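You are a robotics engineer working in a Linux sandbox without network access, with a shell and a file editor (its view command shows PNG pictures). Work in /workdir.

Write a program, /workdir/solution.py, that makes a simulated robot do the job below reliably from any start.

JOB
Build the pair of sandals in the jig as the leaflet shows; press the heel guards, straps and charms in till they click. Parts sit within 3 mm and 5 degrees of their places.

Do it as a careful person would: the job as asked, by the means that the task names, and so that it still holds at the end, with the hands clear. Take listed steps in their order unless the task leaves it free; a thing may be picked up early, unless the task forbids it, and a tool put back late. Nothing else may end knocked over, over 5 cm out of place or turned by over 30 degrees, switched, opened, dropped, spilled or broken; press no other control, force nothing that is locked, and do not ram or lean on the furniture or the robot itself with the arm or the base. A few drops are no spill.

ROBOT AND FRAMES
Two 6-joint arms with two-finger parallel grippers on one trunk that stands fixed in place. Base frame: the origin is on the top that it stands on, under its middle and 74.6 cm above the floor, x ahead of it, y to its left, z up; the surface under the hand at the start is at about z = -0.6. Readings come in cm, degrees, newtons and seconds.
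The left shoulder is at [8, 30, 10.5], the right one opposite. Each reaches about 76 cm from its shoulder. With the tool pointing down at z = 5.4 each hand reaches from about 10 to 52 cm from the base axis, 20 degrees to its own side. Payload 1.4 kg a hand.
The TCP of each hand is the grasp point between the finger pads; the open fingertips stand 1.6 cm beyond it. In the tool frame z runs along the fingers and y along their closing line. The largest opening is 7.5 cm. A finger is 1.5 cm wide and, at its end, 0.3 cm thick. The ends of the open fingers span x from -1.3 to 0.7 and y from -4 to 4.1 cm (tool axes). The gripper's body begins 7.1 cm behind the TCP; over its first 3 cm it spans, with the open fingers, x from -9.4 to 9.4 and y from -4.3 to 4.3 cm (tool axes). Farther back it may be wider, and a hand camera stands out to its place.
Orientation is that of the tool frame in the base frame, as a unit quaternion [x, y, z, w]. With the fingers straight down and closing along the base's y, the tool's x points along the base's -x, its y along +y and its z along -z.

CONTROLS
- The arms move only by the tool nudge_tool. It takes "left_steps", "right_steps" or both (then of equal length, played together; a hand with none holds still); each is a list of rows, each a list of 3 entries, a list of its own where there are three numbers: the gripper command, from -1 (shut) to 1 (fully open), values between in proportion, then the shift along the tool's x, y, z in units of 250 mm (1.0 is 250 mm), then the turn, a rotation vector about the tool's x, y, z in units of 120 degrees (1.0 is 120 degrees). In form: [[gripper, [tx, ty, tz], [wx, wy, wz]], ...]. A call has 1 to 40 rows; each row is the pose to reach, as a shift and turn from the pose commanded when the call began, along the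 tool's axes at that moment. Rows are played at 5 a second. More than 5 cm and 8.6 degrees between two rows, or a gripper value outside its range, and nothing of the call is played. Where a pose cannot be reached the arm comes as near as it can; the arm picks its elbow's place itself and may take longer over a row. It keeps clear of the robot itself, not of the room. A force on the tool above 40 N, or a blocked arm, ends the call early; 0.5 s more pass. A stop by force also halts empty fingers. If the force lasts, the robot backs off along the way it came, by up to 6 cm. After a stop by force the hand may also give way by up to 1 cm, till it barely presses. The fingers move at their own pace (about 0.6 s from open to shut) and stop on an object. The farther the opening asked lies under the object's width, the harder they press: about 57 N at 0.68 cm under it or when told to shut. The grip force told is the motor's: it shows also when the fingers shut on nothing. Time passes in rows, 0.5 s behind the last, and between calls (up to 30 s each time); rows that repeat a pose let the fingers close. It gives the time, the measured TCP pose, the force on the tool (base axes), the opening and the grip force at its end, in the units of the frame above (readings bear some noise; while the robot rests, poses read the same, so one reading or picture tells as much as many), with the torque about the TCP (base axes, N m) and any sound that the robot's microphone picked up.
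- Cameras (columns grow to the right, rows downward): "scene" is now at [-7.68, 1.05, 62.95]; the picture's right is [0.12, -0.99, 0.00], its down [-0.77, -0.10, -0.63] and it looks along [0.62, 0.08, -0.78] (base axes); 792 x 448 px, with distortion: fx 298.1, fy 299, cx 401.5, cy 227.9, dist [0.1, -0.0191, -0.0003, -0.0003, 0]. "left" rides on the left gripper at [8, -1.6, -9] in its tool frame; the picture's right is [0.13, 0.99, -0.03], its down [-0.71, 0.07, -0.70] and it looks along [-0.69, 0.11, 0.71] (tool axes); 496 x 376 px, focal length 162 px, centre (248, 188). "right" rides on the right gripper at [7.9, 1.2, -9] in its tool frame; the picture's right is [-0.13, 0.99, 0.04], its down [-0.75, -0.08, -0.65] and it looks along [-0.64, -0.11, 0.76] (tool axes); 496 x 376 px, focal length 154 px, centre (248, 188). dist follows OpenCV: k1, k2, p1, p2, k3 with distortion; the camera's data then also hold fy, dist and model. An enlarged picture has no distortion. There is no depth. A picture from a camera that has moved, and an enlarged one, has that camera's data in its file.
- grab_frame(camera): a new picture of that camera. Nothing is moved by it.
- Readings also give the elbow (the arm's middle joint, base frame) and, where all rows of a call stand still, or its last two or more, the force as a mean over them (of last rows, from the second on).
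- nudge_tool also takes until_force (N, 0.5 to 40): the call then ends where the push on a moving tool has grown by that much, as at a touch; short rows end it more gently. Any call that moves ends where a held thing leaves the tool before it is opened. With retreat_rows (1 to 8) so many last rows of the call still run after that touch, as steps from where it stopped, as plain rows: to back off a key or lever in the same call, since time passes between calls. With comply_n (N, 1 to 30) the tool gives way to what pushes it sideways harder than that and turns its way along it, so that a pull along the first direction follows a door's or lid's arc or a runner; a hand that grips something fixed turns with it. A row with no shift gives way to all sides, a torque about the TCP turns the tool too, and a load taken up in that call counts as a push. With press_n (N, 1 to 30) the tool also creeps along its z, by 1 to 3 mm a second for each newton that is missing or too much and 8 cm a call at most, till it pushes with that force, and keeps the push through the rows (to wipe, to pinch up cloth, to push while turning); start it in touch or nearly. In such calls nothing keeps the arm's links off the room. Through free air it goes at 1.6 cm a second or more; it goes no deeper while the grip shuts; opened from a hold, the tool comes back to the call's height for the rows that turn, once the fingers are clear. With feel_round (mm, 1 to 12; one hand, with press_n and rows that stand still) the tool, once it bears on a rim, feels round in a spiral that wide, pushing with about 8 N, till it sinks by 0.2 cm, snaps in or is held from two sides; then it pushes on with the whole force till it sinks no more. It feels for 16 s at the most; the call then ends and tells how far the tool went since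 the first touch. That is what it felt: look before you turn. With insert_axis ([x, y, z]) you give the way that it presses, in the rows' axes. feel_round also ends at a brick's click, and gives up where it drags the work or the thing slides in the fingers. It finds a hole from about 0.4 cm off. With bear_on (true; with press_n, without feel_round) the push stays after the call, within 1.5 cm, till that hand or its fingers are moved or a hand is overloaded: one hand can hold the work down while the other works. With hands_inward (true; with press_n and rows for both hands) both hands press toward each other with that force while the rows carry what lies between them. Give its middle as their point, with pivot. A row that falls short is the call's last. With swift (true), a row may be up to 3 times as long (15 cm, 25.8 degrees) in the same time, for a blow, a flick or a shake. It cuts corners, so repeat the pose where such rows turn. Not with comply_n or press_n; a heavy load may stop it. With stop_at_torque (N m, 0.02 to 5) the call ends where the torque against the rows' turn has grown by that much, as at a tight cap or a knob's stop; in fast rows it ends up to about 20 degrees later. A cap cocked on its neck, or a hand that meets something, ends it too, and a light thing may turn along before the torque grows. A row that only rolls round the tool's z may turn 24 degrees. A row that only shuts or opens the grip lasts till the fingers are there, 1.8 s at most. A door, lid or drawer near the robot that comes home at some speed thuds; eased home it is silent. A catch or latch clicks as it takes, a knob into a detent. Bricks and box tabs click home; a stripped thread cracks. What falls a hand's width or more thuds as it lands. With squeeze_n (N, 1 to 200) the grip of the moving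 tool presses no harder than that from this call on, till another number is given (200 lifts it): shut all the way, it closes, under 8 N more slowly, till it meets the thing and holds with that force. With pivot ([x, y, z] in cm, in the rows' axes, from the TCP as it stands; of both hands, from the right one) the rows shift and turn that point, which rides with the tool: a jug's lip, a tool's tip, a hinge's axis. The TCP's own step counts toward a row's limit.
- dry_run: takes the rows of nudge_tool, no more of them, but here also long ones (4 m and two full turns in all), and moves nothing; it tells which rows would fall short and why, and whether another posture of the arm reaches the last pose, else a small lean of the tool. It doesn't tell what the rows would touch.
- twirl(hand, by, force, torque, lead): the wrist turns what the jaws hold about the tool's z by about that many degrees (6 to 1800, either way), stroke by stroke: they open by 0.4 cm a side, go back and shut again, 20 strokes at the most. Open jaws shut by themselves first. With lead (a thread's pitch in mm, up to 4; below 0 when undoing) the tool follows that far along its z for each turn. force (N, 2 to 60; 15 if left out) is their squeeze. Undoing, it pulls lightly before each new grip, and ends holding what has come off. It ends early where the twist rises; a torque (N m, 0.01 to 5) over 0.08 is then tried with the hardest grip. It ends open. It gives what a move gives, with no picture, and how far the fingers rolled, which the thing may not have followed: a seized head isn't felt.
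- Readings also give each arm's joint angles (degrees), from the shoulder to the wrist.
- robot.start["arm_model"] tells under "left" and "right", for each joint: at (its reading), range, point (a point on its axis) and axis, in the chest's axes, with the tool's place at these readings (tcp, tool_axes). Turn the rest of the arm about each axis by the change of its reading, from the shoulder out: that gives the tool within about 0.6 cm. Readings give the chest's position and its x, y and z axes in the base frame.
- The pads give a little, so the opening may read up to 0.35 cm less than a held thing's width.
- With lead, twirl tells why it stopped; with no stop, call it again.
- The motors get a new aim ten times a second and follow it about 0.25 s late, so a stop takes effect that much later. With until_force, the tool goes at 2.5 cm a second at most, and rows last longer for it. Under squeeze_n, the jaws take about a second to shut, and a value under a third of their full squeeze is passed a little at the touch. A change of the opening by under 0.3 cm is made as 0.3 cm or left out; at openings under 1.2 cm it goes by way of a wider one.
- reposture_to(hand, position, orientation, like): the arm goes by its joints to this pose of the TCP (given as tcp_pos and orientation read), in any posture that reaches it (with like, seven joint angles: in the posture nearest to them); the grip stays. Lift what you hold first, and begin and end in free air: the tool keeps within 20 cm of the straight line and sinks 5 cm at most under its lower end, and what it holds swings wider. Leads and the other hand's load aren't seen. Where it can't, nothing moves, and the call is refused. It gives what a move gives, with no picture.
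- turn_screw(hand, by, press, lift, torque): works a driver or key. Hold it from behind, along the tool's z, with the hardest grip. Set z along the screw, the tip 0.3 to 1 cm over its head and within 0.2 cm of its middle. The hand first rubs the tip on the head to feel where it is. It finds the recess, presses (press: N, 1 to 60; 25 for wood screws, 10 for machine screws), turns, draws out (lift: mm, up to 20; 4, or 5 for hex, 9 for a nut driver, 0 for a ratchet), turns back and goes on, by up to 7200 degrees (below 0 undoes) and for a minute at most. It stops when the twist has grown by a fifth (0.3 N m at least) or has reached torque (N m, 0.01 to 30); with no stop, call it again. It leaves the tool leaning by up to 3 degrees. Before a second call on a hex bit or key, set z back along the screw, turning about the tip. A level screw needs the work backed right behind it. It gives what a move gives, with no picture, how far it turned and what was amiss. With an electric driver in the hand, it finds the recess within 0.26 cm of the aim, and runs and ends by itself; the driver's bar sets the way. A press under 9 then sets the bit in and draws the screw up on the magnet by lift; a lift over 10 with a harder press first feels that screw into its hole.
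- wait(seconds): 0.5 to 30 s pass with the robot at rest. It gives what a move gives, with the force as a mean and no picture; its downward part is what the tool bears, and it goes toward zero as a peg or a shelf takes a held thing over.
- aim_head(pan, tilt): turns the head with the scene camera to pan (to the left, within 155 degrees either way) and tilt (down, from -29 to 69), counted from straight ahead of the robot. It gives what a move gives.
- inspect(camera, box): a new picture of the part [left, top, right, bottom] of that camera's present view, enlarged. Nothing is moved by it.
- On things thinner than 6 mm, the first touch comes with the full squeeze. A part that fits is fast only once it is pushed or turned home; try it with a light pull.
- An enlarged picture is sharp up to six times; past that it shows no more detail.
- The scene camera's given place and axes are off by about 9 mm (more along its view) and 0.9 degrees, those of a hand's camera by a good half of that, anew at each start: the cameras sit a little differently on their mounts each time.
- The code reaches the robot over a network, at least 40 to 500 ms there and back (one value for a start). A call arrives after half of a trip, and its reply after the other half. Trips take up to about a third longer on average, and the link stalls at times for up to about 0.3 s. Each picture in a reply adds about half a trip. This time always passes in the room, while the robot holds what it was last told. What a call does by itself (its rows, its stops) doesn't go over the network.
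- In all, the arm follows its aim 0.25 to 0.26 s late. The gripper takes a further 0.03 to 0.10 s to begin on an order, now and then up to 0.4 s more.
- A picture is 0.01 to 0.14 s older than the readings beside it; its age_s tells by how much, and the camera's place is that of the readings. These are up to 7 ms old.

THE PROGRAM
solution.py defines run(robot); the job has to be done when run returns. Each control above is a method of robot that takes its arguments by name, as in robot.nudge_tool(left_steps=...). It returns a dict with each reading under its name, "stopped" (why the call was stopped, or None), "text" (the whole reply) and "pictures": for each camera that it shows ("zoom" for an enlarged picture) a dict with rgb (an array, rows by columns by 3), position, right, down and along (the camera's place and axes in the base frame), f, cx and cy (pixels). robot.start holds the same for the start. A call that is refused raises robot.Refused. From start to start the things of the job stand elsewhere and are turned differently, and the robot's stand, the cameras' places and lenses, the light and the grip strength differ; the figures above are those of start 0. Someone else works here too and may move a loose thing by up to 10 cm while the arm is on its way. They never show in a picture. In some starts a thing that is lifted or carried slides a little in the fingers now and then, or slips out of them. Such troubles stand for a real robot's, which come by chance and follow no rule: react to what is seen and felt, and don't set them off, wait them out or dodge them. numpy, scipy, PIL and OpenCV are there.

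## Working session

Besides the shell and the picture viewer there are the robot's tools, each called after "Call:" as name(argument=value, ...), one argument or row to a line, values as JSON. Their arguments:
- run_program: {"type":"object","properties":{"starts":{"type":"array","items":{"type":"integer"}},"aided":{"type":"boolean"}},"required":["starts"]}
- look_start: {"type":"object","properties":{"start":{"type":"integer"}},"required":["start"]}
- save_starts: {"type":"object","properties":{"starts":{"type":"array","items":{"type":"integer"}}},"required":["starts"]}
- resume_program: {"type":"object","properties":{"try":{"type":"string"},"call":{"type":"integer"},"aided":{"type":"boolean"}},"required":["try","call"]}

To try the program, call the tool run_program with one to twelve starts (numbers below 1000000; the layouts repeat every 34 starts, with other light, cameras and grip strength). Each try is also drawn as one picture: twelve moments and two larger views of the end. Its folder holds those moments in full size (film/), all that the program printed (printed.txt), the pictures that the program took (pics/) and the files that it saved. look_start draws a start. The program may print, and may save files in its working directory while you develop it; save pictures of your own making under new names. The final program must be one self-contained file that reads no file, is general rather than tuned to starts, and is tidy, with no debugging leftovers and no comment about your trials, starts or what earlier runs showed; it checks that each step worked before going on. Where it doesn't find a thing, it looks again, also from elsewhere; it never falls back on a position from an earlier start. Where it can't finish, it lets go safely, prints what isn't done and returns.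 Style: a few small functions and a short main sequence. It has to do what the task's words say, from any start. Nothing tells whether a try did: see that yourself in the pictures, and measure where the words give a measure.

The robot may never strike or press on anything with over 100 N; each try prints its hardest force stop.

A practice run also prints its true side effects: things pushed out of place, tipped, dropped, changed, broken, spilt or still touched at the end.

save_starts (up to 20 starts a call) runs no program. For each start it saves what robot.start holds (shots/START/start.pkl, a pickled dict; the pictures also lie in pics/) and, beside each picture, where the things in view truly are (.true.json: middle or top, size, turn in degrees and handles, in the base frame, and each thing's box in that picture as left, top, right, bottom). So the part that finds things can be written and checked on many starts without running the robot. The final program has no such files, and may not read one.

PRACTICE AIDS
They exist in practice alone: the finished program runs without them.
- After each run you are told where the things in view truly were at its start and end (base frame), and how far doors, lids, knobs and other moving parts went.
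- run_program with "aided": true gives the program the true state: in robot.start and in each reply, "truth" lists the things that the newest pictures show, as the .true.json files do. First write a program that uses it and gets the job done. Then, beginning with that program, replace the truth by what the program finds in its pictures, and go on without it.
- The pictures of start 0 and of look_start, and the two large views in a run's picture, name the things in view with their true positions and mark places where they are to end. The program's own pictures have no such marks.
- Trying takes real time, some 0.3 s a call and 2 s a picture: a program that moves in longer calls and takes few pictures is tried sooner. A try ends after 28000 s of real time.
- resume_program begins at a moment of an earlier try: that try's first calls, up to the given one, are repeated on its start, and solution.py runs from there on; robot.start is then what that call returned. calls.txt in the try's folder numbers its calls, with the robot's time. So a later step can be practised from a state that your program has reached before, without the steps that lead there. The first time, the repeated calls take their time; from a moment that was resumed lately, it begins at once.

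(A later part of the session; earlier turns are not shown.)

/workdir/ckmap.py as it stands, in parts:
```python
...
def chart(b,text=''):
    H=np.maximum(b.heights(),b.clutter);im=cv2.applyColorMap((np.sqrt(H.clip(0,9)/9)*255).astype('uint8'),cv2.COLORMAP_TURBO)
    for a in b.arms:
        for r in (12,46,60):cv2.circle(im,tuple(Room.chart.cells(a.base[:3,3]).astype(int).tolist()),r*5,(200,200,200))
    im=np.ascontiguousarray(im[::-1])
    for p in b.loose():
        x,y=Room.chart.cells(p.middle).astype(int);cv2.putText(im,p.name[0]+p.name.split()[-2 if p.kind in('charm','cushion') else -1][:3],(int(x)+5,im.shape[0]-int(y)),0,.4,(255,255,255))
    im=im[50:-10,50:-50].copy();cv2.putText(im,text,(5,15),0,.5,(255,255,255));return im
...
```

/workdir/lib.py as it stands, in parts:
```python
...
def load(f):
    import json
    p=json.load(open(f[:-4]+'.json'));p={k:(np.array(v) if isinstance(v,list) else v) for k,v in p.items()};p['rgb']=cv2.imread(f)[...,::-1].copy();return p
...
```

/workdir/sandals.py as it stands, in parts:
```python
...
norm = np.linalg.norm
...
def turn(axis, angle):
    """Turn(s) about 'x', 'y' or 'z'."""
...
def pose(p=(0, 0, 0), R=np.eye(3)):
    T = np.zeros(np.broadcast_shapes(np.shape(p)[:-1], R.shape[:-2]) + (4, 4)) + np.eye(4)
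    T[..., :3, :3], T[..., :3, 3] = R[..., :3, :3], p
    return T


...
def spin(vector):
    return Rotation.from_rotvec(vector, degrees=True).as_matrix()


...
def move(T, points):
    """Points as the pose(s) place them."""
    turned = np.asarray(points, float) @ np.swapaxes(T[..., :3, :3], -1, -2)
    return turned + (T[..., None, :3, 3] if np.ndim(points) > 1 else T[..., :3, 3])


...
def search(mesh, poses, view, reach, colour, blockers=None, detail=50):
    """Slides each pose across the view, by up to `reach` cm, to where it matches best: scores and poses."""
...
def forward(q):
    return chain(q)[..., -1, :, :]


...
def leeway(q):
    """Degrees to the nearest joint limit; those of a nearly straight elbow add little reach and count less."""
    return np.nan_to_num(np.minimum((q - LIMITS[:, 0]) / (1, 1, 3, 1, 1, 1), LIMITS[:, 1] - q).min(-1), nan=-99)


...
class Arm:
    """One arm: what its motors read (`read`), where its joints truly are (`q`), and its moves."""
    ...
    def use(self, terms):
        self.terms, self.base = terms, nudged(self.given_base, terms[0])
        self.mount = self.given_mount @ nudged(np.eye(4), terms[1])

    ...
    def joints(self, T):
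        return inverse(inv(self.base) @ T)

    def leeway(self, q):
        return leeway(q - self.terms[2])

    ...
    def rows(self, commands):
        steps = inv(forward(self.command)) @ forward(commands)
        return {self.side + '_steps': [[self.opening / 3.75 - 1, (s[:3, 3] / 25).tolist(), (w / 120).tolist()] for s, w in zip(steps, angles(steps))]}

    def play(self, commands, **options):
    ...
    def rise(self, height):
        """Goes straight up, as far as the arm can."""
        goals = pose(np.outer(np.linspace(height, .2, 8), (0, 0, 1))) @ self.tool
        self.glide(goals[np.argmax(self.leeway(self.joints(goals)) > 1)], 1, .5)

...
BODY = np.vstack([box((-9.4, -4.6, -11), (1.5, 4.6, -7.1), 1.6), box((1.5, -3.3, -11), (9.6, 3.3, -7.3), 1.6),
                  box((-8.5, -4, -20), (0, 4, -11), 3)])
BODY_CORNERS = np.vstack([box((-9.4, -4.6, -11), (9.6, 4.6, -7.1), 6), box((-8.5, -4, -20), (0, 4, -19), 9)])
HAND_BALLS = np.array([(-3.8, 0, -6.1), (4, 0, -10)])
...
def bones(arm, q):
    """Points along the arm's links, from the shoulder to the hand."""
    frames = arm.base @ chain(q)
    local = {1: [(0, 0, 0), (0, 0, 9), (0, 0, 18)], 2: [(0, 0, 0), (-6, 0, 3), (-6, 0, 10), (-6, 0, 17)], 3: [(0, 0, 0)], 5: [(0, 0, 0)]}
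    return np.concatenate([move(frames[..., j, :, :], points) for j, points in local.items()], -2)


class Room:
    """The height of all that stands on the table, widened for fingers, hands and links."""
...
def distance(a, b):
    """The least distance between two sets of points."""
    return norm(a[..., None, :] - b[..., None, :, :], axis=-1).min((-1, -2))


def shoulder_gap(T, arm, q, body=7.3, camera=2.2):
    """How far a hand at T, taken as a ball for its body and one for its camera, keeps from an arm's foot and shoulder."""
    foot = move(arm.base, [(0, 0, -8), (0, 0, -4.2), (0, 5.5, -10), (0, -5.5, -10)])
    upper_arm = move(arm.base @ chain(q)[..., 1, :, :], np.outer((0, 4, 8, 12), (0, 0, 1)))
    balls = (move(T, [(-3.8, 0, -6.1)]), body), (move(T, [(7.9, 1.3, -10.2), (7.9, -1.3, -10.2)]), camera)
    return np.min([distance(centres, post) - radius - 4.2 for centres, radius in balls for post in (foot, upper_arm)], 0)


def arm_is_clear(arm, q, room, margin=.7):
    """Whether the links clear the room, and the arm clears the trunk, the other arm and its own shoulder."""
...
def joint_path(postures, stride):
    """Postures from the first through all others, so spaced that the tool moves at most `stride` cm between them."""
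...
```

```bash
cd /workdir && export OPENBLAS_NUM_THREADS=1 && ./K "1" "18" "-v" | grep -v "aside.*\(cloud\|guard\|strap\|ball\|star\|diamond\|flower\)" | head -20; ls runs | grep -E "start(1|35|69|171|205|239|18|52|154|186|222)$"; cat t70.py | head -20; python3 - <<'E'
import pickle
d=pickle.load(open('/workdir/runs/045_start9/dry.pkl','rb'))
print(type(d),len(d),d[0])
E
```

```text
 shove white cloud right [ 2 -0 0] [0 5 0 ] 24 side 0 axis 0
 aside right sole left 6 None [-44 -6] tilt 0 0 tool 0 0 
 aside red heart right 16 None [45 5] tilt 90 90 tool 0 0 
 shove right footbed right [ 21 -30 0] [-3 -0 0 ] 16 side 0 axis 0
TROUBLE right footbed no hand gets at the right footbed
TROUBLE right footbed no hand gets at the right footbed
TROUBLE right footbed no hand gets at the right footbed
 aside red heart right 19 None [31 4] tilt 90 46 tool 0 43 
1 47s 33 moves [1 shove left sole] FAIL right footbed: {'nohand it'} [1 shove right footbed]
 aside red heart left 16 None [-18 1] tilt 46 46 tool 13 13 
 aside right square cushion right 10 None [50 6] tilt 0 0 tool 6 6 
 aside right sole left 6 None [-49 -4] tilt 0 0 tool 0 0 
 aside left round cushion right 15 None [49 -6] tilt 0 0 tool 36 36 
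 shove teal guard right [ 28 -29 1] [ 2 -1 0 ] 30 side -0 axis 1
 shove teal guard right [ 29 -30 1] [ 4 -1 0 ] 37 side -0 axis 1
18 46s 35 moves [2 shove teal guard]
002_start1
009_start1
018_start1
018_start18
049_start154
050_start171
050_start186
051_start222
import sandals,devrun,sys
from sandals import *
sandals.log=lambda *a:None
np.set_printoptions(precision=2,suppress=True,linewidth=200)
import glob
run,call,idx=sys.argv[1],int(sys.argv[2]),int(sys.argv[3])
call=max(c for c in (int(f[-8:-4]) for f in glob.glob('runs/%s/ck*'%run)) if c<=call)
b=devrun.loadck(run,call);p=b.parts[idx]
print(call,p.T[:3],[a.base[:2,3] for a in b.arms])
room=b.room(p)
for a in b.arms:
    g=ways_to_take(a,p,room);print(a.side,len(g.pose),np.unique((180-tilt(p.T@g.pose)).round(0)) if len(g.pose) else '')
for s,goals in enumerate(stages(b.arms,p,room)):
    m=moves(b.arms,p,goals,room)
    print(s,len(goals),dict(Counter(round(float(tilt(g.T))) for g in goals)),{tuple(move(g.T,p.mesh.middle)[:2].round().tolist()) for g in goals},len(m),m and (m[0].cost,m[0].place.T[:2,3],tilt(m[0].place.T)))
    if m:break
<class 'tuple'> 2 [('other', array([[-0.84854873, -0.37567706,  0.37260139, 14.0325037 ],
       [-0.21270187,  0.88698175,  0.40990399, 29.44063954],
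       [-0.48448216,  0.2685705 , -0.83255446,  1.2       ],
       [ 0.        ,  0.        ,  0.        ,  1.        ]]), 'right hand would fall short: row 1 (row 1: the arm would meet the other arm; short by 13.7 cm and 33.0 degrees; no clear posture reaches the last pose from here)'), ('other', array([[-0.73545852, -0.65239873,  0.1829663 , 16.68352026],
       [-0.44235444,  0.66685602,  0.59968791, 25.22033771],
       [-0.51324782,  0.36010963, -0.77903642,  1.2       ],
       [ 0.        ,  0.        ,  0.        ,  1.        ]]), 'every row is in reach'), ('other', array([[ 2.55376142e-02, -9.96123225e-01, -8.41804713e-02,
         1.53654026e+01],
       [-7.72790884e-01, -7.30891638e-02,  6.30438120e-01,
         2.90831955e+01],
       [-6.34146733e-01,  4.89540154e-02, -7.71661471e-01,
         1.20000000e+00],
       [ 0.00000000e+00,  0.00000000e+00,  0.00000000e+00,
         1.00000000e+00]]), 'right hand would fall short: row 1 (row 1: the arm would meet the other arm; short by 13.0 cm and 9.0 degrees; no clear posture reaches the last pose from here; it does with the tool turned by [21.0, 18.0, 12.0] degrees about the base axes)'), ('other', array([[ 0.79517703, -0.37694612,  0.47497907, 16.77445611],
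       [-0.5907554 , -0.6582316 ,  0.46662535, 31.42499759],
       [ 0.13675362, -0.65164621, -0.7460936 ,  1.2       ],
       [ 0.        ,  0.        ,  0.        ,  1.        ]]), 'right hand would fall short: row 1 (row 1: the arm would meet the other arm; short by 17.5 cm and 55.0 degrees; no clear posture reaches the last pose from here)'), ('other', array([[-9.97605072e-01,  6.73382519e-02,  1.58012940e-02,
         1.60733088e+01],
       [ 6.74723750e-02,  8.97159592e-01,  4.36522789e-01,
         2.54546845e+01],
       [ 1.52183990e-02,  4.36543499e-01, -8.99554431e-01,
         1.20000000e+00],
       [ 0.00000000e+00,  0.00000000e+00,  0.00000000e+00,
         1.00000000e+00]]), 'every row is in reach'), ('other', array([[ 0.66219321, -0.64611323,  0.3795232 , 18.20658073],
       [-0.74643314, -0.52425063,  0.40987662, 26.89876477],
       [-0.06586143, -0.55470621, -0.82943553,  1.2       ],
       [ 0.        ,  0.        ,  0.        ,  1.        ]]), 'right hand would fall short: row 1 (row 1: the arm would meet the other arm; short by 11.5 cm and 29.0 degrees; no clear posture reaches the last pose from here)'), ('other', array([[-0.98497249,  0.14061706, -0.10027975, 19.0838817 ],
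       [ 0.04296941,  0.76188113,  0.64629001, 34.09206901],
       [ 0.16728065,  0.63226892, -0.75647419,  1.2       ],
       [ 0.        ,  0.        ,  0.        ,  1.        ]]), 'right hand would fall short: row 1 (row 1: the arm would meet the other arm; short by 4.3 cm and 14.0 degrees; no clear posture reaches the last pose from here; it does with the tool turned by [30.0, -1.0, -5.0] degrees about the base axes)'), ('other', array([[ 0.96748191,  0.10766784, -0.22888073, 16.80751924],
       [ 0.2316714 , -0.74039147,  0.63099037, 25.09144212],
       [-0.10152397, -0.66349688, -0.74125891,  1.2       ],
       [ 0.        ,  0.        ,  0.        ,  1.        ]]), 'right hand would fall short: row 1 (row 1: the arm would meet the other arm; short by 1.3 cm and 6.0 degrees; no clear posture reaches the last pose from here; it does with the tool turned by [15.0, 3.0, -2.0] degrees about the base axes)'), ('other', array([[-0.93082776, -0.17926065,  0.31847339, 12.54865428],
       [ 0.04698261,  0.80550771,  0.59071987, 33.79590732],
       [-0.3624256 ,  0.56482116, -0.7413668 ,  1.2       ],
       [ 0.        ,  0.        ,  0.        ,  1.        ]]), 'right hand would fall short: row 1 (row 1: the arm would meet the other arm; short by 14.7 cm and 39.0 degrees; no clear posture reaches the last pose from here)'), ('other', array([[-0.79497645,  0.5986861 , -0.09791525, 13.6572849 ],
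       [ 0.54123671,  0.77286947,  0.33126366, 27.57431523],
       [ 0.27399865,  0.21035148, -0.93844392,  1.2       ],
       [ 0.        ,  0.        ,  0.        ,  1.        ]]), 'right hand would fall short: row 1 (row 1: the arm would meet the other arm; short by 6.2 cm and 31.0 degrees; no clear posture reaches the last pose from here; it does with the tool turned by [18.0, 23.0, 6.0] degrees about the base axes)'), ('other', array([[-0.67935289, -0.73297616,  0.03500855, 17.38375671],
       [-0.66233883,  0.63302326,  0.40073535, 22.21148567],
       [-0.31589069,  0.2490532 , -0.91552476,  1.2       ],
       [ 0.        ,  0.        ,  0.        ,  1.        ]]), 'every row is in reach'), ('other', array([[ 9.89165528e-01,  1.74059708e-02,  1.45768965e-01,
         1.60027729e+01],
       [-2.94717889e-02, -9.49186425e-01,  3.13331364e-01,
         2.19170696e+01],
       [ 1.43815760e-01, -3.14232656e-01, -9.38389506e-01,
         1.20000000e+00],
       [ 0.00000000e+00,  0.00000000e+00,  0.00000000e+00,
         1.00000000e+00]]), 'right hand would fall short: row 1 (row 1: the arm would meet the other arm; short by 6.5 cm and 28.0 degrees; no clear posture reaches the last pose from here; it does with the tool turned by [21.0, 20.0, 10.0] degrees about the base axes)'), ('other', array([[-0.95976953,  0.27876207, -0.03367725, 18.99494099],
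       [ 0.23186097,  0.8544566 ,  0.46491334, 29.3931265 ],
       [ 0.15837596,  0.43840122, -0.88471545,  1.2       ],
       [ 0.        ,  0.        ,  0.        ,  1.        ]]), 'right hand would fall short: row 1 (row 1: the arm would meet the other arm; short by 2.5 cm and 9.0 degrees; no clear posture reaches the last pose from here; it does with the tool turned by [13.0, 7.0, 3.0] degrees about the base axes)'), ('other', array([[-0.41235546, -0.83332198, -0.36815412, 16.66243654],
       [-0.81762455,  0.16028101,  0.55299195, 23.09889054],
       [-0.40181223,  0.5290411 , -0.74743725,  1.2       ],
       [ 0.        ,  0.        ,  0.        ,  1.        ]]), 'every row is in reach'), ('other', array([[ 2.34338483e-01, -9.07635166e-01,  3.48258354e-01,
         1.33482199e+01],
       [-8.18272106e-01,  9.26700889e-03,  5.74756368e-01,
         2.40172424e+01],
       [-5.24896405e-01, -4.19657632e-01, -7.40520922e-01,
         1.20000000e+00],
       [ 0.00000000e+00,  0.00000000e+00,  0.00000000e+00,
         1.00000000e+00]]), 'right hand would fall short: row 1 (row 1: the arm would meet the other arm; short by 10.5 cm and 13.0 degrees; no clear posture reaches the last pose from here)'), ('other', array([[ 9.00444402e-01, -3.35381599e-01,  2.76982060e-01,
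         1.94869026e+01],
       [-4.34859942e-01, -7.08501015e-01,  5.55808548e-01,
         3.27686498e+01],
       [ 9.83411057e-03, -6.20923099e-01, -7.83809796e-01,
         1.20000000e+00],
       [ 0.00000000e+00,  0.00000000e+00,  0.00000000e+00,
         1.00000000e+00]]), 'right hand would fall short: row 1 (row 1: the arm would meet the other arm; short by 17.1 cm and 51.0 degrees; no clear posture reaches the last pose from here)'), ('other', array([[ 0.98953695, -0.02919847,  0.14129426, 16.7061776 ],
       [-0.06580473, -0.96285401,  0.26188146, 23.76674435],
       [ 0.1283992 , -0.26843921, -0.95470102,  1.2       ],
       [ 0.        ,  0.        ,  0.        ,  1.        ]]), 'right hand would fall short: row 1 (row 1: the arm would meet the other arm; short by 6.8 cm and 29.0 degrees; no clear posture reaches the last pose from here)'), ('other', array([[-0.87470271,  0.41365058, -0.25256359, 16.30799684],
       [ 0.27158826,  0.84995165,  0.45146651, 24.91647738],
       [ 0.40141622,  0.32630568, -0.85579765,  1.2       ],
       [ 0.        ,  0.        ,  0.        ,  1.        ]]), 'every row is in reach'), ('other', array([[ 0.58690118, -0.77017424, -0.24975717, 15.17472213],
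       [-0.53983379, -0.60212967,  0.58823409, 32.02749496],
       [-0.60342894, -0.21040792, -0.76915669,  1.2       ],
       [ 0.        ,  0.        ,  0.        ,  1.        ]]), 'right hand would fall short: row 1 (row 1: the arm would meet the other arm; short by 14.4 cm and 28.0 degrees; no clear posture reaches the last pose from here)'), ('other', array([[-9.13842982e-01,  3.49111687e-01,  2.07393429e-01,
         1.26602240e+01],
       [ 4.05469531e-01,  7.56795188e-01,  5.12694356e-01,
         2.74232470e+01],
       [ 2.20332417e-02,  5.52613855e-01, -8.33146123e-01,
         1.20000000e+00],
       [ 0.00000000e+00,  0.00000000e+00,  0.00000000e+00,
         1.00000000e+00]]), 'right hand would fall short: row 1 (row 1: the arm would meet the other arm; short by 11.4 cm and 47.0 degrees; no clear posture reaches the last pose from here; it does with the tool turned by [13.0, 4.0, 6.0] degrees about the base axes)'), ('other', array([[-0.95070871,  0.30331339,  0.06445099, 15.12694532],
       [ 0.29823937,  0.83751877,  0.45783794, 27.93348681],
       [ 0.08488947,  0.45449234, -0.88669639,  1.2       ],
       [ 0.        ,  0.        ,  0.        ,  1.        ]]), 'right hand would fall short: row 1 (row 1: the arm would meet the other arm; short by 3.9 cm and 15.0 degrees; no clear posture reaches the last pose from here; it does with the tool turned by [9.0, 25.0, 14.0] degrees about the base axes)'), ('other', array([[ 0.96904995, -0.03180597,  0.24480724, 13.46378137],
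       [-0.15669819, -0.84552494,  0.51042457, 27.38461384],
       [ 0.19075608, -0.53298776, -0.82433984,  1.2       ],
       [ 0.        ,  0.        ,  0.        ,  1.        ]]), 'right hand would fall short: row 1 (row 1: the arm would meet the other arm; short by 9.9 cm and 40.0 degrees; no clear posture reaches the last pose from here)'), ('other', array([[-0.94955588,  0.17546376, -0.25991556, 12.30568978],
       [ 0.03698582,  0.88569436,  0.46279321, 26.44437292],
       [ 0.31140918,  0.42983483, -0.84750596,  1.2       ],
       [ 0.        ,  0.        ,  0.        ,  1.        ]]), 'right hand would fall short: row 1 (row 1: the arm would meet the other arm; short by 12.4 cm and 49.0 degrees; another posture of the arm reaches the last pose)'), ('other', array([[ 0.94068876,  0.21594723,  0.2616705 , 15.0108702 ],
       [ 0.14047278, -0.94996643,  0.27898239, 28.39543921],
       [ 0.30882367, -0.22567802, -0.92395745,  1.2       ],
       [ 0.        ,  0.        ,  0.        ,  1.        ]]), 'right hand would fall short: row 1 (row 1: the arm would meet the other arm; short by 16.2 cm and 77.0 degrees; no clear posture reaches the last pose from here)'), ('other', array([[ 0.55794835, -0.68152628,  0.47351407, 13.42728507],
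       [-0.82557557, -0.39782444,  0.40020081, 25.85192401],
       [-0.0843719 , -0.61421303, -0.78461693,  1.2       ],
       [ 0.        ,  0.        ,  0.        ,  1.        ]]), 'right hand would fall short: row 1 (row 1: the arm would meet the other arm; short by 13.8 cm and 33.0 degrees; no clear posture reaches the last pose from here)'), ('other', array([[ 0.92906092, -0.30810472, -0.20473714, 15.41874393],
       [-0.10173863, -0.74492297,  0.65934742, 24.1532278 ],
       [-0.35566145, -0.59174424, -0.72342497,  1.2       ],
       [ 0.        ,  0.        ,  0.        ,  1.        ]]), 'right hand would fall short: row 1 (row 1: the arm would meet the other arm; short by 0.8 cm and 3.0 degrees; no clear posture reaches the last pose from here; it does with the tool turned by [14.0, -2.0, -5.0] degrees about the base axes)'), ('other', array([[-0.60224721,  0.58003525, -0.54850469, 17.62408831],
       [ 0.51984743,  0.80638581,  0.28195845, 22.22169841],
       [ 0.60585224, -0.11533007, -0.78717345,  1.2       ],
       [ 0.        ,  0.        ,  0.        ,  1.        ]]), "right hand would fall short: row 1 (row 1: the arm can't take that pose from this posture; short by 14.3 cm and 82.0 degrees; another posture of the arm reaches the last pose)"), ('other', array([[-0.77691232, -0.33100176,  0.53557919, 13.30844978],
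       [-0.21051498,  0.93826175,  0.2744965 , 24.34676023],
       [-0.5933723 ,  0.10051227, -0.79862795,  1.2       ],
       [ 0.        ,  0.        ,  0.        ,  1.        ]]), 'right hand would fall short: row 1 (row 1: the arm would meet the other arm; short by 11.7 cm and 29.0 degrees; no clear posture reaches the last pose from here)'), ('other', array([[ 0.90990369, -0.37219512,  0.18315587, 18.38266208],
       [-0.40258044, -0.68585728,  0.60624152, 32.39356239],
       [-0.10002135, -0.62535637, -0.77390254,  1.2       ],
       [ 0.        ,  0.        ,  0.        ,  1.        ]]), 'right hand would fall short: row 1 (row 1: the arm would meet the other arm; short by 13.2 cm and 38.0 degrees; no clear posture reaches the last pose from here)'), ('other', array([[-7.92584420e-01,  4.47988296e-01,  4.13662209e-01,
         1.79600483e+01],
       [ 6.09660147e-01,  5.69798075e-01,  5.51039617e-01,
         2.66298704e+01],
       [ 1.11553685e-02,  6.88938779e-01, -7.24733687e-01,
< truncated lines 157-3691 >
...00000e+00]]), "right hand would fall short: row 1 (row 1: the arm would meet the robot's body; short by 5.5 cm and 23.0 degrees; no clear posture reaches the last pose from here; it does with the tool turned by [0.0, 30.0, 2.0] degrees about the base axes)"), ('own', array([[ -0.64356072,  -0.5209658 ,   0.56073544,  13.29908676],
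       [ -0.76134283,   0.51100645,  -0.39903571, -31.14944307],
       [ -0.07865547,  -0.68371562,  -0.72549726,   1.2       ],
       [  0.        ,   0.        ,   0.        ,   1.        ]]), "right hand would fall short: row 1 (row 1: the arm would meet the robot's body; short by 12.4 cm and 35.0 degrees; no clear posture reaches the last pose from here)"), ('own', array([[-8.41218983e-02,  9.96390559e-01,  1.13736250e-02,
         1.54384933e+01],
       [ 9.90762330e-01,  8.48542056e-02, -1.05781709e-01,
        -2.21629210e+01],
       [-1.06364996e-01,  2.37000106e-03, -9.94324329e-01,
         1.20000000e+00],
       [ 0.00000000e+00,  0.00000000e+00,  0.00000000e+00,
         1.00000000e+00]]), "right hand would fall short: row 1 (row 1: the arm would meet the robot's body; short by 3.4 cm and 14.0 degrees; no clear posture reaches the last pose from here; it does with the tool turned by [-3.0, 30.0, -3.0] degrees about the base axes)"), ('own', array([[ -0.67748833,   0.54665567,   0.49211497,  15.39490936],
       [  0.34246782,   0.82655134,  -0.44668633, -37.46745863],
       [ -0.6509419 ,  -0.13409123,  -0.74719086,   1.2       ],
       [  0.        ,   0.        ,   0.        ,   1.        ]]), "right hand would fall short: row 1 (row 1: the arm would meet the robot's body; short by 11.2 cm and 25.0 degrees; no clear posture reaches the last pose from here; it does with the tool turned by [-20.0, 10.0, -20.0] degrees about the base axes)"), ('own', array([[ -0.1784009 ,   0.97865402,  -0.10202665,  18.24330328],
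       [  0.9811433 ,   0.18476888,   0.05672987, -24.69026521],
       [  0.07437026,  -0.0899821 ,  -0.99316277,   1.2       ],
       [  0.        ,   0.        ,   0.        ,   1.        ]]), 'every row is in reach'), ('own', array([[ -0.36500059,   0.8285397 ,   0.42461339,  13.1099204 ],
       [  0.8468351 ,   0.10595657,   0.52119431, -35.94465513],
       [  0.3868396 ,   0.54981376,  -0.74031071,   1.2       ],
       [  0.        ,   0.        ,   0.        ,   1.        ]]), "right hand would fall short: row 1 (row 1: the arm would meet the robot's body; short by 7.8 cm and 28.0 degrees; no clear posture reaches the last pose from here; it does with the tool turned by [10.0, 20.0, 20.0] degrees about the base axes)"), ('own', array([[ -0.95152732,   0.27726189,   0.13312249,  16.28467129],
       [  0.26398554,   0.95833851,  -0.1090822 , -28.31004131],
       [ -0.15782075,  -0.06865228,  -0.98507841,   1.2       ],
       [  0.        ,   0.        ,   0.        ,   1.        ]]), "right hand would fall short: row 1 (row 1: the arm would meet the robot's body; short by 3.2 cm and 3.0 degrees; no clear posture reaches the last pose from here; it does with the tool turned by [-14.0, 4.0, -2.0] degrees about the base axes)"), ('own', array([[ -0.79639907,   0.4496085 ,  -0.40447586,  16.62110459],
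       [  0.56928764,   0.78305266,  -0.25047977, -24.36071283],
       [  0.20410806,  -0.42974496,  -0.87957897,   1.2       ],
       [  0.        ,   0.        ,   0.        ,   1.        ]]), 'every row is in reach'), ('own', array([[ -0.77839649,  -0.56387145,  -0.27594908,  12.51061806],
       [ -0.59597012,   0.80187783,   0.04256234, -27.15869577],
       [  0.19727776,   0.19758779,  -0.96022943,   1.2       ],
       [  0.        ,   0.        ,   0.        ,   1.        ]]), "right hand would fall short: row 1 (row 1: the arm would meet the robot's body; short by 7.8 cm and 14.0 degrees; no clear posture reaches the last pose from here)"), ('own', array([[ -0.96176409,  -0.21735365,   0.16663498,  15.88246625],
       [ -0.25657207,   0.92788888,  -0.27054205, -34.03402775],
       [ -0.09581544,  -0.30295151,  -0.94817708,   1.2       ],
       [  0.        ,   0.        ,   0.        ,   1.        ]]), "right hand would fall short: row 1 (row 1: the arm would meet the robot's body; short by 9.0 cm and 10.0 degrees; no clear posture reaches the last pose from here)"), ('own', array([[ -0.86450862,   0.32083087,   0.38690101,  16.56356005],
       [  0.49106972,   0.70321539,   0.51413874, -29.42512611],
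       [ -0.10712316,   0.63447275,  -0.76548609,   1.2       ],
       [  0.        ,   0.        ,   0.        ,   1.        ]]), "right hand would fall short: row 1 (row 1: the arm would meet the robot's body; short by 8.3 cm and 20.0 degrees; no clear posture reaches the last pose from here)"), ('own', array([[ -0.92789283,  -0.15130623,   0.34076579,  15.39164492],
       [ -0.07377031,   0.97039119,   0.22999755, -36.03759226],
       [ -0.36547618,   0.18827468,  -0.91158094,   1.2       ],
       [  0.        ,   0.        ,   0.        ,   1.        ]]), "right hand would fall short: row 1 (row 1: the arm would meet the robot's body; short by 9.7 cm and 9.0 degrees; another posture of the arm reaches the last pose)"), ('own', array([[ -0.3934158 ,  -0.89019091,  -0.22974803,  15.6539936 ],
       [ -0.85802972,   0.26577597,   0.43948622, -31.72305933],
       [ -0.33016513,   0.37003146,  -0.86837072,   1.2       ],
       [  0.        ,   0.        ,   0.        ,   1.        ]]), "right hand would fall short: row 1 (row 1: the arm would meet the robot's body; short by 2.0 cm and 7.0 degrees; no clear posture reaches the last pose from here; it does with the tool turned by [-5.0, 12.0, 7.0] degrees about the base axes)"), ('own', array([[ -0.87981386,  -0.15627244,   0.44889476,  15.63180047],
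       [  0.06996785,   0.89154089,   0.44750345, -23.33618579],
       [ -0.47014048,   0.42512794,  -0.77345599,   1.2       ],
       [  0.        ,   0.        ,   0.        ,   1.        ]]), "right hand would fall short: row 1 (row 1: the arm would meet the robot's body; short by 10.5 cm and 17.0 degrees; no clear posture reaches the last pose from here)"), ('own', array([[  0.82539619,   0.42774782,   0.36844665,  14.81787645],
       [  0.541462  ,  -0.78454705,  -0.30216689, -25.77171454],
       [  0.15981251,   0.44890726,  -0.87917133,   1.2       ],
       [  0.        ,   0.        ,   0.        ,   1.        ]]), "right hand would fall short: row 1 (row 1: the arm would meet the robot's body; short by 8.7 cm and 61.0 degrees; no clear posture reaches the last pose from here)"), ('own', array([[ -0.93076467,   0.14300071,   0.33649358,  15.41622993],
       [  0.3253153 ,   0.7439691 ,   0.58367794, -22.48991994],
       [ -0.16687447,   0.65273331,  -0.73898047,   1.2       ],
       [  0.        ,   0.        ,   0.        ,   1.        ]]), "right hand would fall short: row 1 (row 1: the arm would meet the robot's body; short by 7.9 cm and 15.0 degrees; no clear posture reaches the last pose from here; it does with the tool turned by [-28.0, 10.0, -5.0] degrees about the base axes)"), ('own', array([[  0.63383106,  -0.64670351,  -0.42430268,  13.92339087],
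       [ -0.75733763,  -0.63035467,  -0.17056582, -27.40460224],
       [ -0.15715566,   0.4294503 ,  -0.88931127,   1.2       ],
       [  0.        ,   0.        ,   0.        ,   1.        ]]), "right hand would fall short: row 1 (row 1: the arm would meet the robot's body; short by 2.6 cm and 15.0 degrees; no clear posture reaches the last pose from here; it does with the tool turned by [-19.0, 23.0, 5.0] degrees about the base axes)"), ('own', array([[  0.78996943,  -0.60336077,   0.10910587,  14.81316557],
       [ -0.5177855 ,  -0.75176786,  -0.40834209, -24.26592561],
       [  0.32839989,   0.26608433,  -0.90628508,   1.2       ],
       [  0.        ,   0.        ,   0.        ,   1.        ]]), "right hand would fall short: row 1 (row 1: the arm would meet the robot's body; short by 3.8 cm and 25.0 degrees; no clear posture reaches the last pose from here)"), ('own', array([[ -0.41217566,  -0.72823806,   0.54752219,  17.07186919],
       [ -0.90911149,   0.3684535 ,  -0.19431498, -37.44024817],
       [ -0.0602289 ,  -0.57785062,  -0.81391716,   1.2       ],
       [  0.        ,   0.        ,   0.        ,   1.        ]]), "right hand would fall short: row 1 (row 1: the arm would meet the robot's body; short by 2.6 cm and 9.0 degrees; no clear posture reaches the last pose from here; it does with the tool turned by [-7.0, 27.0, -11.0] degrees about the base axes)"), ('own', array([[ 9.73237911e-01,  1.18662510e-02,  2.29493271e-01,
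         1.51835995e+01],
       [ 1.54004821e-01, -7.74897651e-01, -6.13038454e-01,
        -2.65061294e+01],
       [ 1.70559328e-01,  6.31975334e-01, -7.55987231e-01,
         1.20000000e+00],
       [ 0.00000000e+00,  0.00000000e+00,  0.00000000e+00,
         1.00000000e+00]]), "right hand would fall short: row 1 (row 1: the arm would meet the robot's body; short by 9.2 cm and 76.0 degrees; no clear posture reaches the last pose from here)"), ('own', array([[  0.89953409,  -0.11271781,   0.42205819,  14.58295905],
       [  0.05630651,  -0.92816372,  -0.36788815, -29.35624624],
       [  0.43320665,   0.35469255,  -0.82856816,   1.2       ],
       [  0.        ,   0.        ,   0.        ,   1.        ]]), "right hand would fall short: row 1 (row 1: the arm would meet the robot's body; short by 7.1 cm and 59.0 degrees; no clear posture reaches the last pose from here)"), ('own', array([[  0.557194  ,   0.60753047,   0.56607559,  13.04583153],
       [  0.60747415,  -0.76299737,   0.22093022, -27.5622489 ],
       [  0.56613603,   0.22077529,  -0.79419662,   1.2       ],
       [  0.        ,   0.        ,   0.        ,   1.        ]]), "right hand would fall short: row 1 (row 1: the arm would meet the robot's body; short by 9.4 cm and 58.0 degrees; no clear posture reaches the last pose from here)"), ('own', array([[  0.53034296,   0.81930671,  -0.21788269,  16.33449696],
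       [  0.81073378,  -0.41498514,   0.41291413, -30.48194247],
       [  0.24788523,  -0.39563096,  -0.88432407,   1.2       ],
       [  0.        ,   0.        ,   0.        ,   1.        ]]), "right hand would fall short: row 1 (row 1: the arm would meet the robot's body; short by 1.1 cm and 7.0 degrees; no clear posture reaches the last pose from here; it does with the tool turned by [8.0, 12.0, 4.0] degrees about the base axes)"), ('own', array([[ -0.04157887,   0.97512876,  -0.21770417,  17.49561334],
       [  0.89736505,   0.13225515,   0.4210042 , -30.63983153],
       [  0.4393258 ,  -0.17785523,  -0.88054549,   1.2       ],
       [  0.        ,   0.        ,   0.        ,   1.        ]]), 'every row is in reach'), ('own', array([[ -0.27108644,   0.9281882 ,   0.25490941,  13.36598027],
       [  0.84483978,   0.35634358,  -0.39908019, -33.40161023],
       [ -0.46125686,   0.10717239,  -0.88077022,   1.2       ],
       [  0.        ,   0.        ,   0.        ,   1.        ]]), "right hand would fall short: row 1 (row 1: the arm would meet the robot's body; short by 5.8 cm and 19.0 degrees; no clear posture reaches the last pose from here)"), ('own', array([[  0.46263428,  -0.80638538,  -0.36839128,  15.73988879],
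       [ -0.80142198,  -0.20272345,  -0.56269532, -25.9605034 ],
       [  0.37906773,   0.55555901,  -0.74004179,   1.2       ],
       [  0.        ,   0.        ,   0.        ,   1.        ]]), 'every row is in reach'), ('own', array([[-7.98798223e-01, -6.01593621e-01,  2.55242029e-03,
         1.49983620e+01],
       [-5.99224013e-01,  7.96014153e-01,  8.53935093e-02,
        -2.27488191e+01],
       [-5.34039531e-02,  6.66827119e-02, -9.96344034e-01,
         1.20000000e+00],
       [ 0.00000000e+00,  0.00000000e+00,  0.00000000e+00,
         1.00000000e+00]]), "right hand would fall short: row 1 (row 1: the arm would meet the robot's body; short by 8.6 cm and 14.0 degrees; no clear posture reaches the last pose from here; it does with the tool turned by [-30.0, 4.0, 0.0] degrees about the base axes)"), ('own', array([[  0.11965463,  -0.95589136,   0.26824331,  16.04524259],
       [ -0.98671734,  -0.0845966 ,   0.13868059, -33.75529376],
       [ -0.10987111,  -0.2812741 ,  -0.95331696,   1.2       ],
       [  0.        ,   0.        ,   0.        ,   1.        ]]), "right hand would fall short: row 1 (row 1: the arm would meet the robot's body; short by 5.6 cm and 27.0 degrees; no clear posture reaches the last pose from here)"), ('own', array([[ -0.39638728,   0.84791717,   0.35201365,  14.63519361],
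       [  0.75915073,   0.51834183,  -0.39371554, -27.51692083],
       [ -0.51630156,   0.11116758,  -0.84916104,   1.2       ],
       [  0.        ,   0.        ,   0.        ,   1.        ]]), "right hand would fall short: row 1 (row 1: the arm would meet the robot's body; short by 6.1 cm and 18.0 degrees; no clear posture reaches the last pose from here)"), ('own', array([[ -0.91620518,   0.29567883,  -0.27044797,  12.66310529],
       [  0.09325247,   0.8137232 ,   0.57372339, -32.88547186],
       [  0.38970765,   0.5004284 ,  -0.77311019,   1.2       ],
       [  0.        ,   0.        ,   0.        ,   1.        ]]), "right hand would fall short: row 1 (row 1: the arm would meet the robot's body; short by 6.0 cm and 11.0 degrees; no clear posture reaches the last pose from here; it does with the tool turned by [4.0, 12.0, 8.0] degrees about the base axes)"), ('own', array([[ -0.14655469,  -0.98719039,  -0.06306236,  13.73469575],
       [ -0.80993975,   0.08315232,   0.58058875, -24.03535518],
       [ -0.56790785,   0.13616472,  -0.8117511 ,   1.2       ],
       [  0.        ,   0.        ,   0.        ,   1.        ]]), "right hand would fall short: row 1 (row 1: the arm would meet the robot's body; short by 5.2 cm and 20.0 degrees; no clear posture reaches the last pose from here)"), ('own', array([[ -0.83912149,  -0.51496709,   0.17516855,  18.78672412],
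       [ -0.54153786,   0.76064882,  -0.35798062, -29.02974983],
       [  0.05110649,  -0.39524963,  -0.91715095,   1.2       ],
       [  0.        ,   0.        ,   0.        ,   1.        ]]), "right hand would fall short: row 1 (row 1: the arm would meet the robot's body; short by 6.1 cm and 14.0 degrees; no clear posture reaches the last pose from here; it does with the tool turned by [-29.0, 5.0, -7.0] degrees about the base axes)"), ('own', array([[ -0.5915174 ,   0.77973309,  -0.20524005,  15.52036291],
       [  0.72502074,   0.40300137,  -0.55851126, -33.27394199],
       [ -0.35277768,  -0.47917242,  -0.80370498,   1.2       ],
       [  0.        ,   0.        ,   0.        ,   1.        ]]), "right hand would fall short: row 1 (row 1: the arm would meet the robot's body; short by 0.5 cm and 2.0 degrees; no clear posture reaches the last pose from here; it does with the tool turned by [-9.0, 11.0, -5.0] degrees about the base axes)")]
```

```bash
cd /workdir && export OPENBLAS_NUM_THREADS=1 && cat > solution.py <<'E'
import sys,pickle,re
sys.path.insert(0,'/workdir')
from sandals import *
def run(robot):
    stand=np.eye(4);L,R=Arm(robot,'left',stand),Arm(robot,'right',stand);L.other,R.other=R,L
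    room=Room(np.zeros(Room.chart.shape,'f'))
    for a in (L,R):
        a.use(0*a.USUAL);a.rise(8)
        q=np.array([50 if a is L else 30,-30,79,75,0,0.]);a.home=q;a.play(joint_path(np.array([a.command,q]),4)[1:])
    rng=np.random.default_rng(int(abs(robot.start['left_tcp_pos'][0])*100));out=[];a=R
    while len(out)<500:
        kind='trunk' if len(out)%5<2 else 'own' if len(out)%5<4 else 'other'
        c=np.array({'trunk':(0,0,0),'own':(6,-30,0),'other':(6,30,0)}[kind],float)+(0,0,rng.uniform(1,6))
        az=np.radians(rng.uniform(*{'trunk':(-120,80),'own':(-170,170),'other':(-90,90)}[kind]))
        P=c+np.outer(np.linspace(24,3,28),(np.cos(az),np.sin(az),0))
        Rm=pose(R=spin(np.r_[rng.normal(0,22,2),0]))@turn('z',rng.uniform(0,360))@turn('y',180)
        T=pose(P,Rm);q=a.joints(T);ok=a.leeway(q)>1;ok[1:]&=abs(np.diff(q,axis=0)).max(1)<12
        n=len(ok) if ok.all() else ok.argmin()
        if n<10 or move(T[0],BODY)[:,2].min()<0 or not arm_is_clear(a,q[0],room,0):continue
        if arm_is_clear(a,q[:n],room,2).all() and rng.random()<.9:continue
        path=np.vstack([np.linspace(a.command,q[0],13)[1:-1],q[:n]]);a.opening=rng.choice([0,2.5,7.5])
        try:t=robot.dry_run(**a.rows(path))['text']
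        except robot.Refused as e:t='REFUSED '+str(e)
        out.append((kind,path,a.opening,t))
    pickle.dump((out,L.read),open('dry2.pkl','wb'))
E
```

```text
(no output)
```

Call:
run_program(
  starts=[7,13],
)

```text
start 7: the program ran to its end; ended at 88 s after 506 calls; force stops 0; side effects: none; picture: runs/054_start7/film.png
truly, at the start (base frame, cm): left-foot sandal sole middle [29.0, 44.7, 0.3], turned 100.0 degrees; round heel cushion middle [23.6, -0.7, -0.4], turned 90.0 degrees; square toe cushion middle [17.6, 22.0, -0.4], turned -73.0 degrees; left-foot footbed middle [20.5, 35.2, -0.3], turned -113.0 degrees; right-foot sandal sole middle [38.3, -39.3, 0.3], turned 128.0 degrees; round heel cushion middle [21.3, -27.7, -0.4], turned 146.0 degrees; square toe cushion middle [25.6, -15.0, -0.4], turned -42.0 degrees; right-foot footbed middle [38.4, -20.1, -0.3], turned -78.0 degrees; orange heel guard middle [14.5, -5.2, 0.3], turned -178.0 degrees; orange sandal strap middle [32.0, 24.3, 1.6], turned 178.0 degrees; yellow star charm middle [18.6, 17.5, 0.0], turned -152.0 degrees; blue ball charm middle [24.0, 20.9, 0.0], turned 92.0 degrees; white cloud charm middle [42.0, -18.4, 0.7], turned -133.0 degrees; teal heel guard middle [19.0, 10.6, 0.3], turned -50.0 degrees; teal sandal strap middle [52.1, -23.1, 1.6], turned -21.0 degrees; purple flower charm middle [46.2, -11.2, 0.0], turned -169.0 degrees
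truly, at the end (base frame, cm): left-foot sandal sole middle [29.0, 44.7, 0.3], turned 100.0 degrees; round heel cushion middle [23.6, -0.7, -0.4], turned 90.0 degrees; square toe cushion middle [17.6, 22.0, -0.4], turned -73.0 degrees; left-foot footbed middle [20.5, 35.2, -0.3], turned -113.0 degrees; right-foot sandal sole middle [38.3, -39.3, 0.3], turned 128.0 degrees; round heel cushion middle [21.3, -27.7, -0.4], turned 146.0 degrees; square toe cushion middle [25.6, -15.0, -0.4], turned -42.0 degrees; right-foot footbed middle [38.4, -20.1, -0.3], turned -78.0 degrees; orange heel guard middle [14.5, -5.2, 0.3], turned -178.0 degrees; orange sandal strap middle [32.0, 24.3, 1.6], turned 178.0 degrees; yellow star charm middle [18.6, 17.5, 0.0], turned -152.0 degrees; blue ball charm middle [24.0, 20.9, 0.0], turned 92.0 degrees; white cloud charm middle [42.0, -18.4, 0.7], turned -133.0 degrees; teal heel guard middle [19.0, 10.6, 0.3], turned -50.0 degrees; teal sandal strap middle [52.1, -23.1, 1.6], turned -21.0 degrees; purple flower charm middle [46.2, -11.2, 0.0], turned -169.0 degrees

start 13: the program ran to its end; ended at 113 s after 506 calls; force stops 0; side effects: none; picture: runs/054_start13/film.png
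truly, at the start (base frame, cm): left-foot sandal sole middle [21.7, -11.1, 0.2], turned 72.0 degrees; round heel cushion middle [14.7, 22.4, -0.5], turned 13.0 degrees; square toe cushion middle [30.0, -2.2, -0.5], turned -127.0 degrees; left-foot footbed middle [21.7, 50.5, -0.4], turned -88.0 degrees; right-foot sandal sole middle [26.1, 67.8, 0.2], turned -157.0 degrees; round heel cushion middle [16.1, 32.8, -0.5], turned 33.0 degrees; right-foot footbed middle [40.7, -5.8, -0.4], turned -85.0 degrees; orange heel guard middle [13.7, 9.9, 0.2], turned -93.0 degrees; orange sandal strap middle [26.4, -25.5, 1.4], turned -175.0 degrees; yellow star charm middle [40.7, 8.7, -0.2], turned 36.0 degrees; blue ball charm middle [57.7, 22.5, -0.2], turned 24.0 degrees; white cloud charm middle [18.8, 49.8, 0.6], turned 130.0 degrees; teal heel guard middle [12.4, 43.5, 0.2], turned 72.0 degrees; teal sandal strap middle [40.8, 43.2, 1.4], turned -128.0 degrees; purple flower charm middle [31.2, 44.9, -0.2], turned -29.0 degrees; red heart charm middle [36.2, 18.4, 0.2], turned 146.0 degrees
truly, at the end (base frame, cm): left-foot sandal sole middle [21.7, -11.1, 0.2], turned 72.0 degrees; round heel cushion middle [14.7, 22.4, -0.5], turned 13.0 degrees; square toe cushion middle [30.0, -2.2, -0.5], turned -127.0 degrees; left-foot footbed middle [21.7, 50.5, -0.4], turned -88.0 degrees; right-foot sandal sole middle [26.1, 67.8, 0.2], turned -157.0 degrees; round heel cushion middle [16.1, 32.8, -0.5], turned 33.0 degrees; square toe cushion middle [21.2, 39.9, -0.5], turned 97.0 degrees; right-foot footbed middle [40.7, -5.8, -0.4], turned -85.0 degrees; orange heel guard middle [13.7, 9.9, 0.2], turned -93.0 degrees; orange sandal strap middle [26.4, -25.5, 1.4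], turned -175.0 degrees; yellow star charm middle [40.7, 8.7, -0.2], turned 36.0 degrees; blue ball charm middle [57.7, 22.5, -0.2], turned 24.0 degrees; teal sandal strap middle [40.8, 43.2, 1.4], turned -128.0 degrees; purple flower charm middle [31.2, 44.9, -0.2], turned -29.0 degrees; red heart charm middle [36.2, 18.4, 0.2], turned 146.0 degrees; green diamond charm middle [61.0, 16.3, -0.2], turned 8.0 degrees
```

```bash
cd /workdir && export OPENBLAS_NUM_THREADS=1 && python3 - <<'E'
import pickle,re
from collections import Counter
o=sum((pickle.load(open('/workdir/runs/054_start%d/dry2.pkl'%n,'rb'))[0] for n in (7,13)),[])
c=Counter(re.sub(r'[-\d.]+','#',re.sub(r'; short by.*','',t))[:130] for k,p,w,t in o)
for t,n in c.most_common(8):print(n,t)
for k,p,w,t in o[:4]:print(len(p),t[:230])
E
```

```text
75 right hand would fall short: row #, #, #, #, #, #, #, #, # (row #: the arm would meet the robot's body
64 right hand would fall short: row #, #, #, #, #, #, #, #, #, #, #, #, # (row #: the arm would meet the robot's body
59 every row is in reach
59 right hand would fall short: row #, #, #, #, #, #, #, #, #, # (row #: the arm would meet the robot's body
57 right hand would fall short: row #, #, #, #, #, #, #, #, #, #, #, # (row #: the arm would meet the robot's body
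57 right hand would fall short: row #, #, #, #, #, #, #, #, #, #, #, #, #, # (row #: the arm would meet the robot's body
53 right hand would fall short: row #, #, #, #, #, #, #, #, #, #, # (row #: the arm would meet the robot's body
45 right hand would fall short: row #, #, #, #, #, #, #, #, #, #, #, #, #, #, #, # (row #: the arm would meet the robot's body
39 right hand would fall short: row 31, 32, 33, 34, 35, 36, 37, 38, 39 (row 31: the arm would meet the robot's body; short by 0.5 cm and 0.0 degrees; no clear posture reaches the last pose from here)
33 right hand would fall short: row 13, 14, 15, 16, 17, 18, 19, 20, 21, 22, 23, 24, 25, 26, 27, 28, 29, 30, 31, 32, 33 (row 13: the arm would meet the robot's body; short by 0.8 cm and 0.0 degrees; no clear posture reaches the last p
39 right hand would fall short: row 29, 30, 31, 32, 33, 34, 35, 36, 37, 38, 39 (row 29: the arm would meet the robot's body; short by 0.3 cm and 0.0 degrees; no clear posture reaches the last pose from here)
21 every row is in reach
```

```bash
cd /workdir && export OPENBLAS_NUM_THREADS=1 && cat > t82.py <<'E'
import pickle,re
from sandals import *
np.set_printoptions(precision=1,suppress=True,linewidth=200)
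o=sum((pickle.load(open('/workdir/runs/054_start%d/dry2.pkl'%n,'rb'))[0] for n in (7,13)),[])
B=[];F=[];why=Counter()
for k,p,w,t in o:
    m=re.search(r'\(row (\d+): ([^;]*); short by ([\d.]+) cm and ([\d.]+)',t)
    if not m:F+=[(k,q,w) for q in p[11::3]];continue
    i,s=int(m[1])-1,float(m[3]);why[k,m[2][-14:],i>11]+=1
    if i>11 and 'meet' in m[2] and s<1.2:
        d=norm(forward(p[i])[:3,3]-forward(p[i-1])[:3,3]);B.append((k,p[i]+(p[i-1]-p[i])*s/d,w))
def arr(L,kind):return np.array([q for k,q,w in L if k==kind]),np.array([w for k,q,w in L if k==kind])
base=pose((6,-30,10.5));obase=pose((6,30,10.5));oq=np.array([50,-30,79,75,0,0.])
class A:pass
a=A();a.base=base;b=A();b.base=obase
if __name__=='__main__':
    print(why)
    pc=lambda v:np.percentile(v,[0,5,25,50,75,95,100])
    q,w=arr(B,'own');T=base@forward(q);g=np.minimum(shoulder_gap(T,a,q),shoulder_gap(T,a,q,6.4,3.4));print('own',len(q),pc(g),[np.median(g[w==x]).round(1) for x in (0,2.5,7.5)])
    for i in np.argsort(-g)[:12]:print(q[i],g[i].round(1),w[i],T[i,:3,3]-(6,-30,0))
    q,w=arr(B,'other');T=base@forward(q);print('other',len(q),pc(shoulder_gap(T,b,oq)))
    q,w=arr(B,'trunk');T=base@forward(q);tr=np.linspace((0,0,0),(-7,0,60),13)
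    g=np.minimum(distance(bones(a,q),tr)-11.5,distance(move(T,BODY_CORNERS),tr)-6.5);print('trunk',len(q),pc(g),pc(distance(move(T,HAND_BALLS[:1]),tr)))
E
python3 t82.py
```

```text
Counter({('trunk', "e robot's body", True): 345, ('own', "e robot's body", True): 323, ('other', "e robot's body", True): 85, ('other', ' the other arm', True): 83, ('own', ' the shoulder)', False): 47, ('trunk', "e robot's body", False): 33, ('own', "e robot's body", False): 25})
own 323 [-4.9 -3.6 -0.9 -0.1  1.1  3.   5. ] [np.float64(-0.1), np.float64(-0.0), np.float64(0.0)]
[ 56.3   2.8 129.3  73.  -28.3 -80.3] 5.0 7.5 [ 4.7 14.4  3.4]
[-115.2   10.   123.2   78.    -7.9  -56.3] 4.9 0.0 [ -7.1 -12.    4.5]
[-97.   -1.6 126.2  80.2 -24.1 -98.7] 4.7 7.5 [  0.9 -15.4   5.5]
[-104.1   -5.3  129.2   71.8   -5.3  -57.7] 4.6 0.0 [ -5.6 -13.5   5.4]
[-99.5  -7.5 133.1  66.2 -13.8 -65.7] 4.3 0.0 [ -2.4 -15.    3.7]
[-85.2 -12.8 136.5  62.3  -2.  -56.8] 3.8 7.5 [ -1.8 -15.2   3.9]
[-65.4 -13.8 136.3  64.4  13.3 -43.6] 3.8 0.0 [ -0.5 -15.3   5.7]
[-58.  -12.7 134.7  67.4  17.8  59.3] 3.7 7.5 [  6.1 -12.6   4.6]
[-81.8 -41.9 155.7  38.3  -6.4 -64.7] 3.7 2.5 [  0.6 -19.    3.3]
[-57.5  -6.3 135.3  65.9  14.8 -51.9] 3.7 7.5 [  0.8 -15.4   4.8]
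[ 72.7 -42.8 154.3  41.7  -8.6 -57.8] 3.4 0.0 [ 6.5 16.8  3.6]
[ 59.   -4.  130.7  68.4 -13.1 -47.8] 3.3 0.0 [ 6.8 12.5  4.3]
other 166 [-2.4 -0.9  0.3  1.4  2.3  3.3  4.5]
trunk 345 [-6.8 -5.  -3.8 -2.  -0.4  3.4 13.8] [ 7.   9.3 10.9 12.1 13.4 19.  28.7]
```

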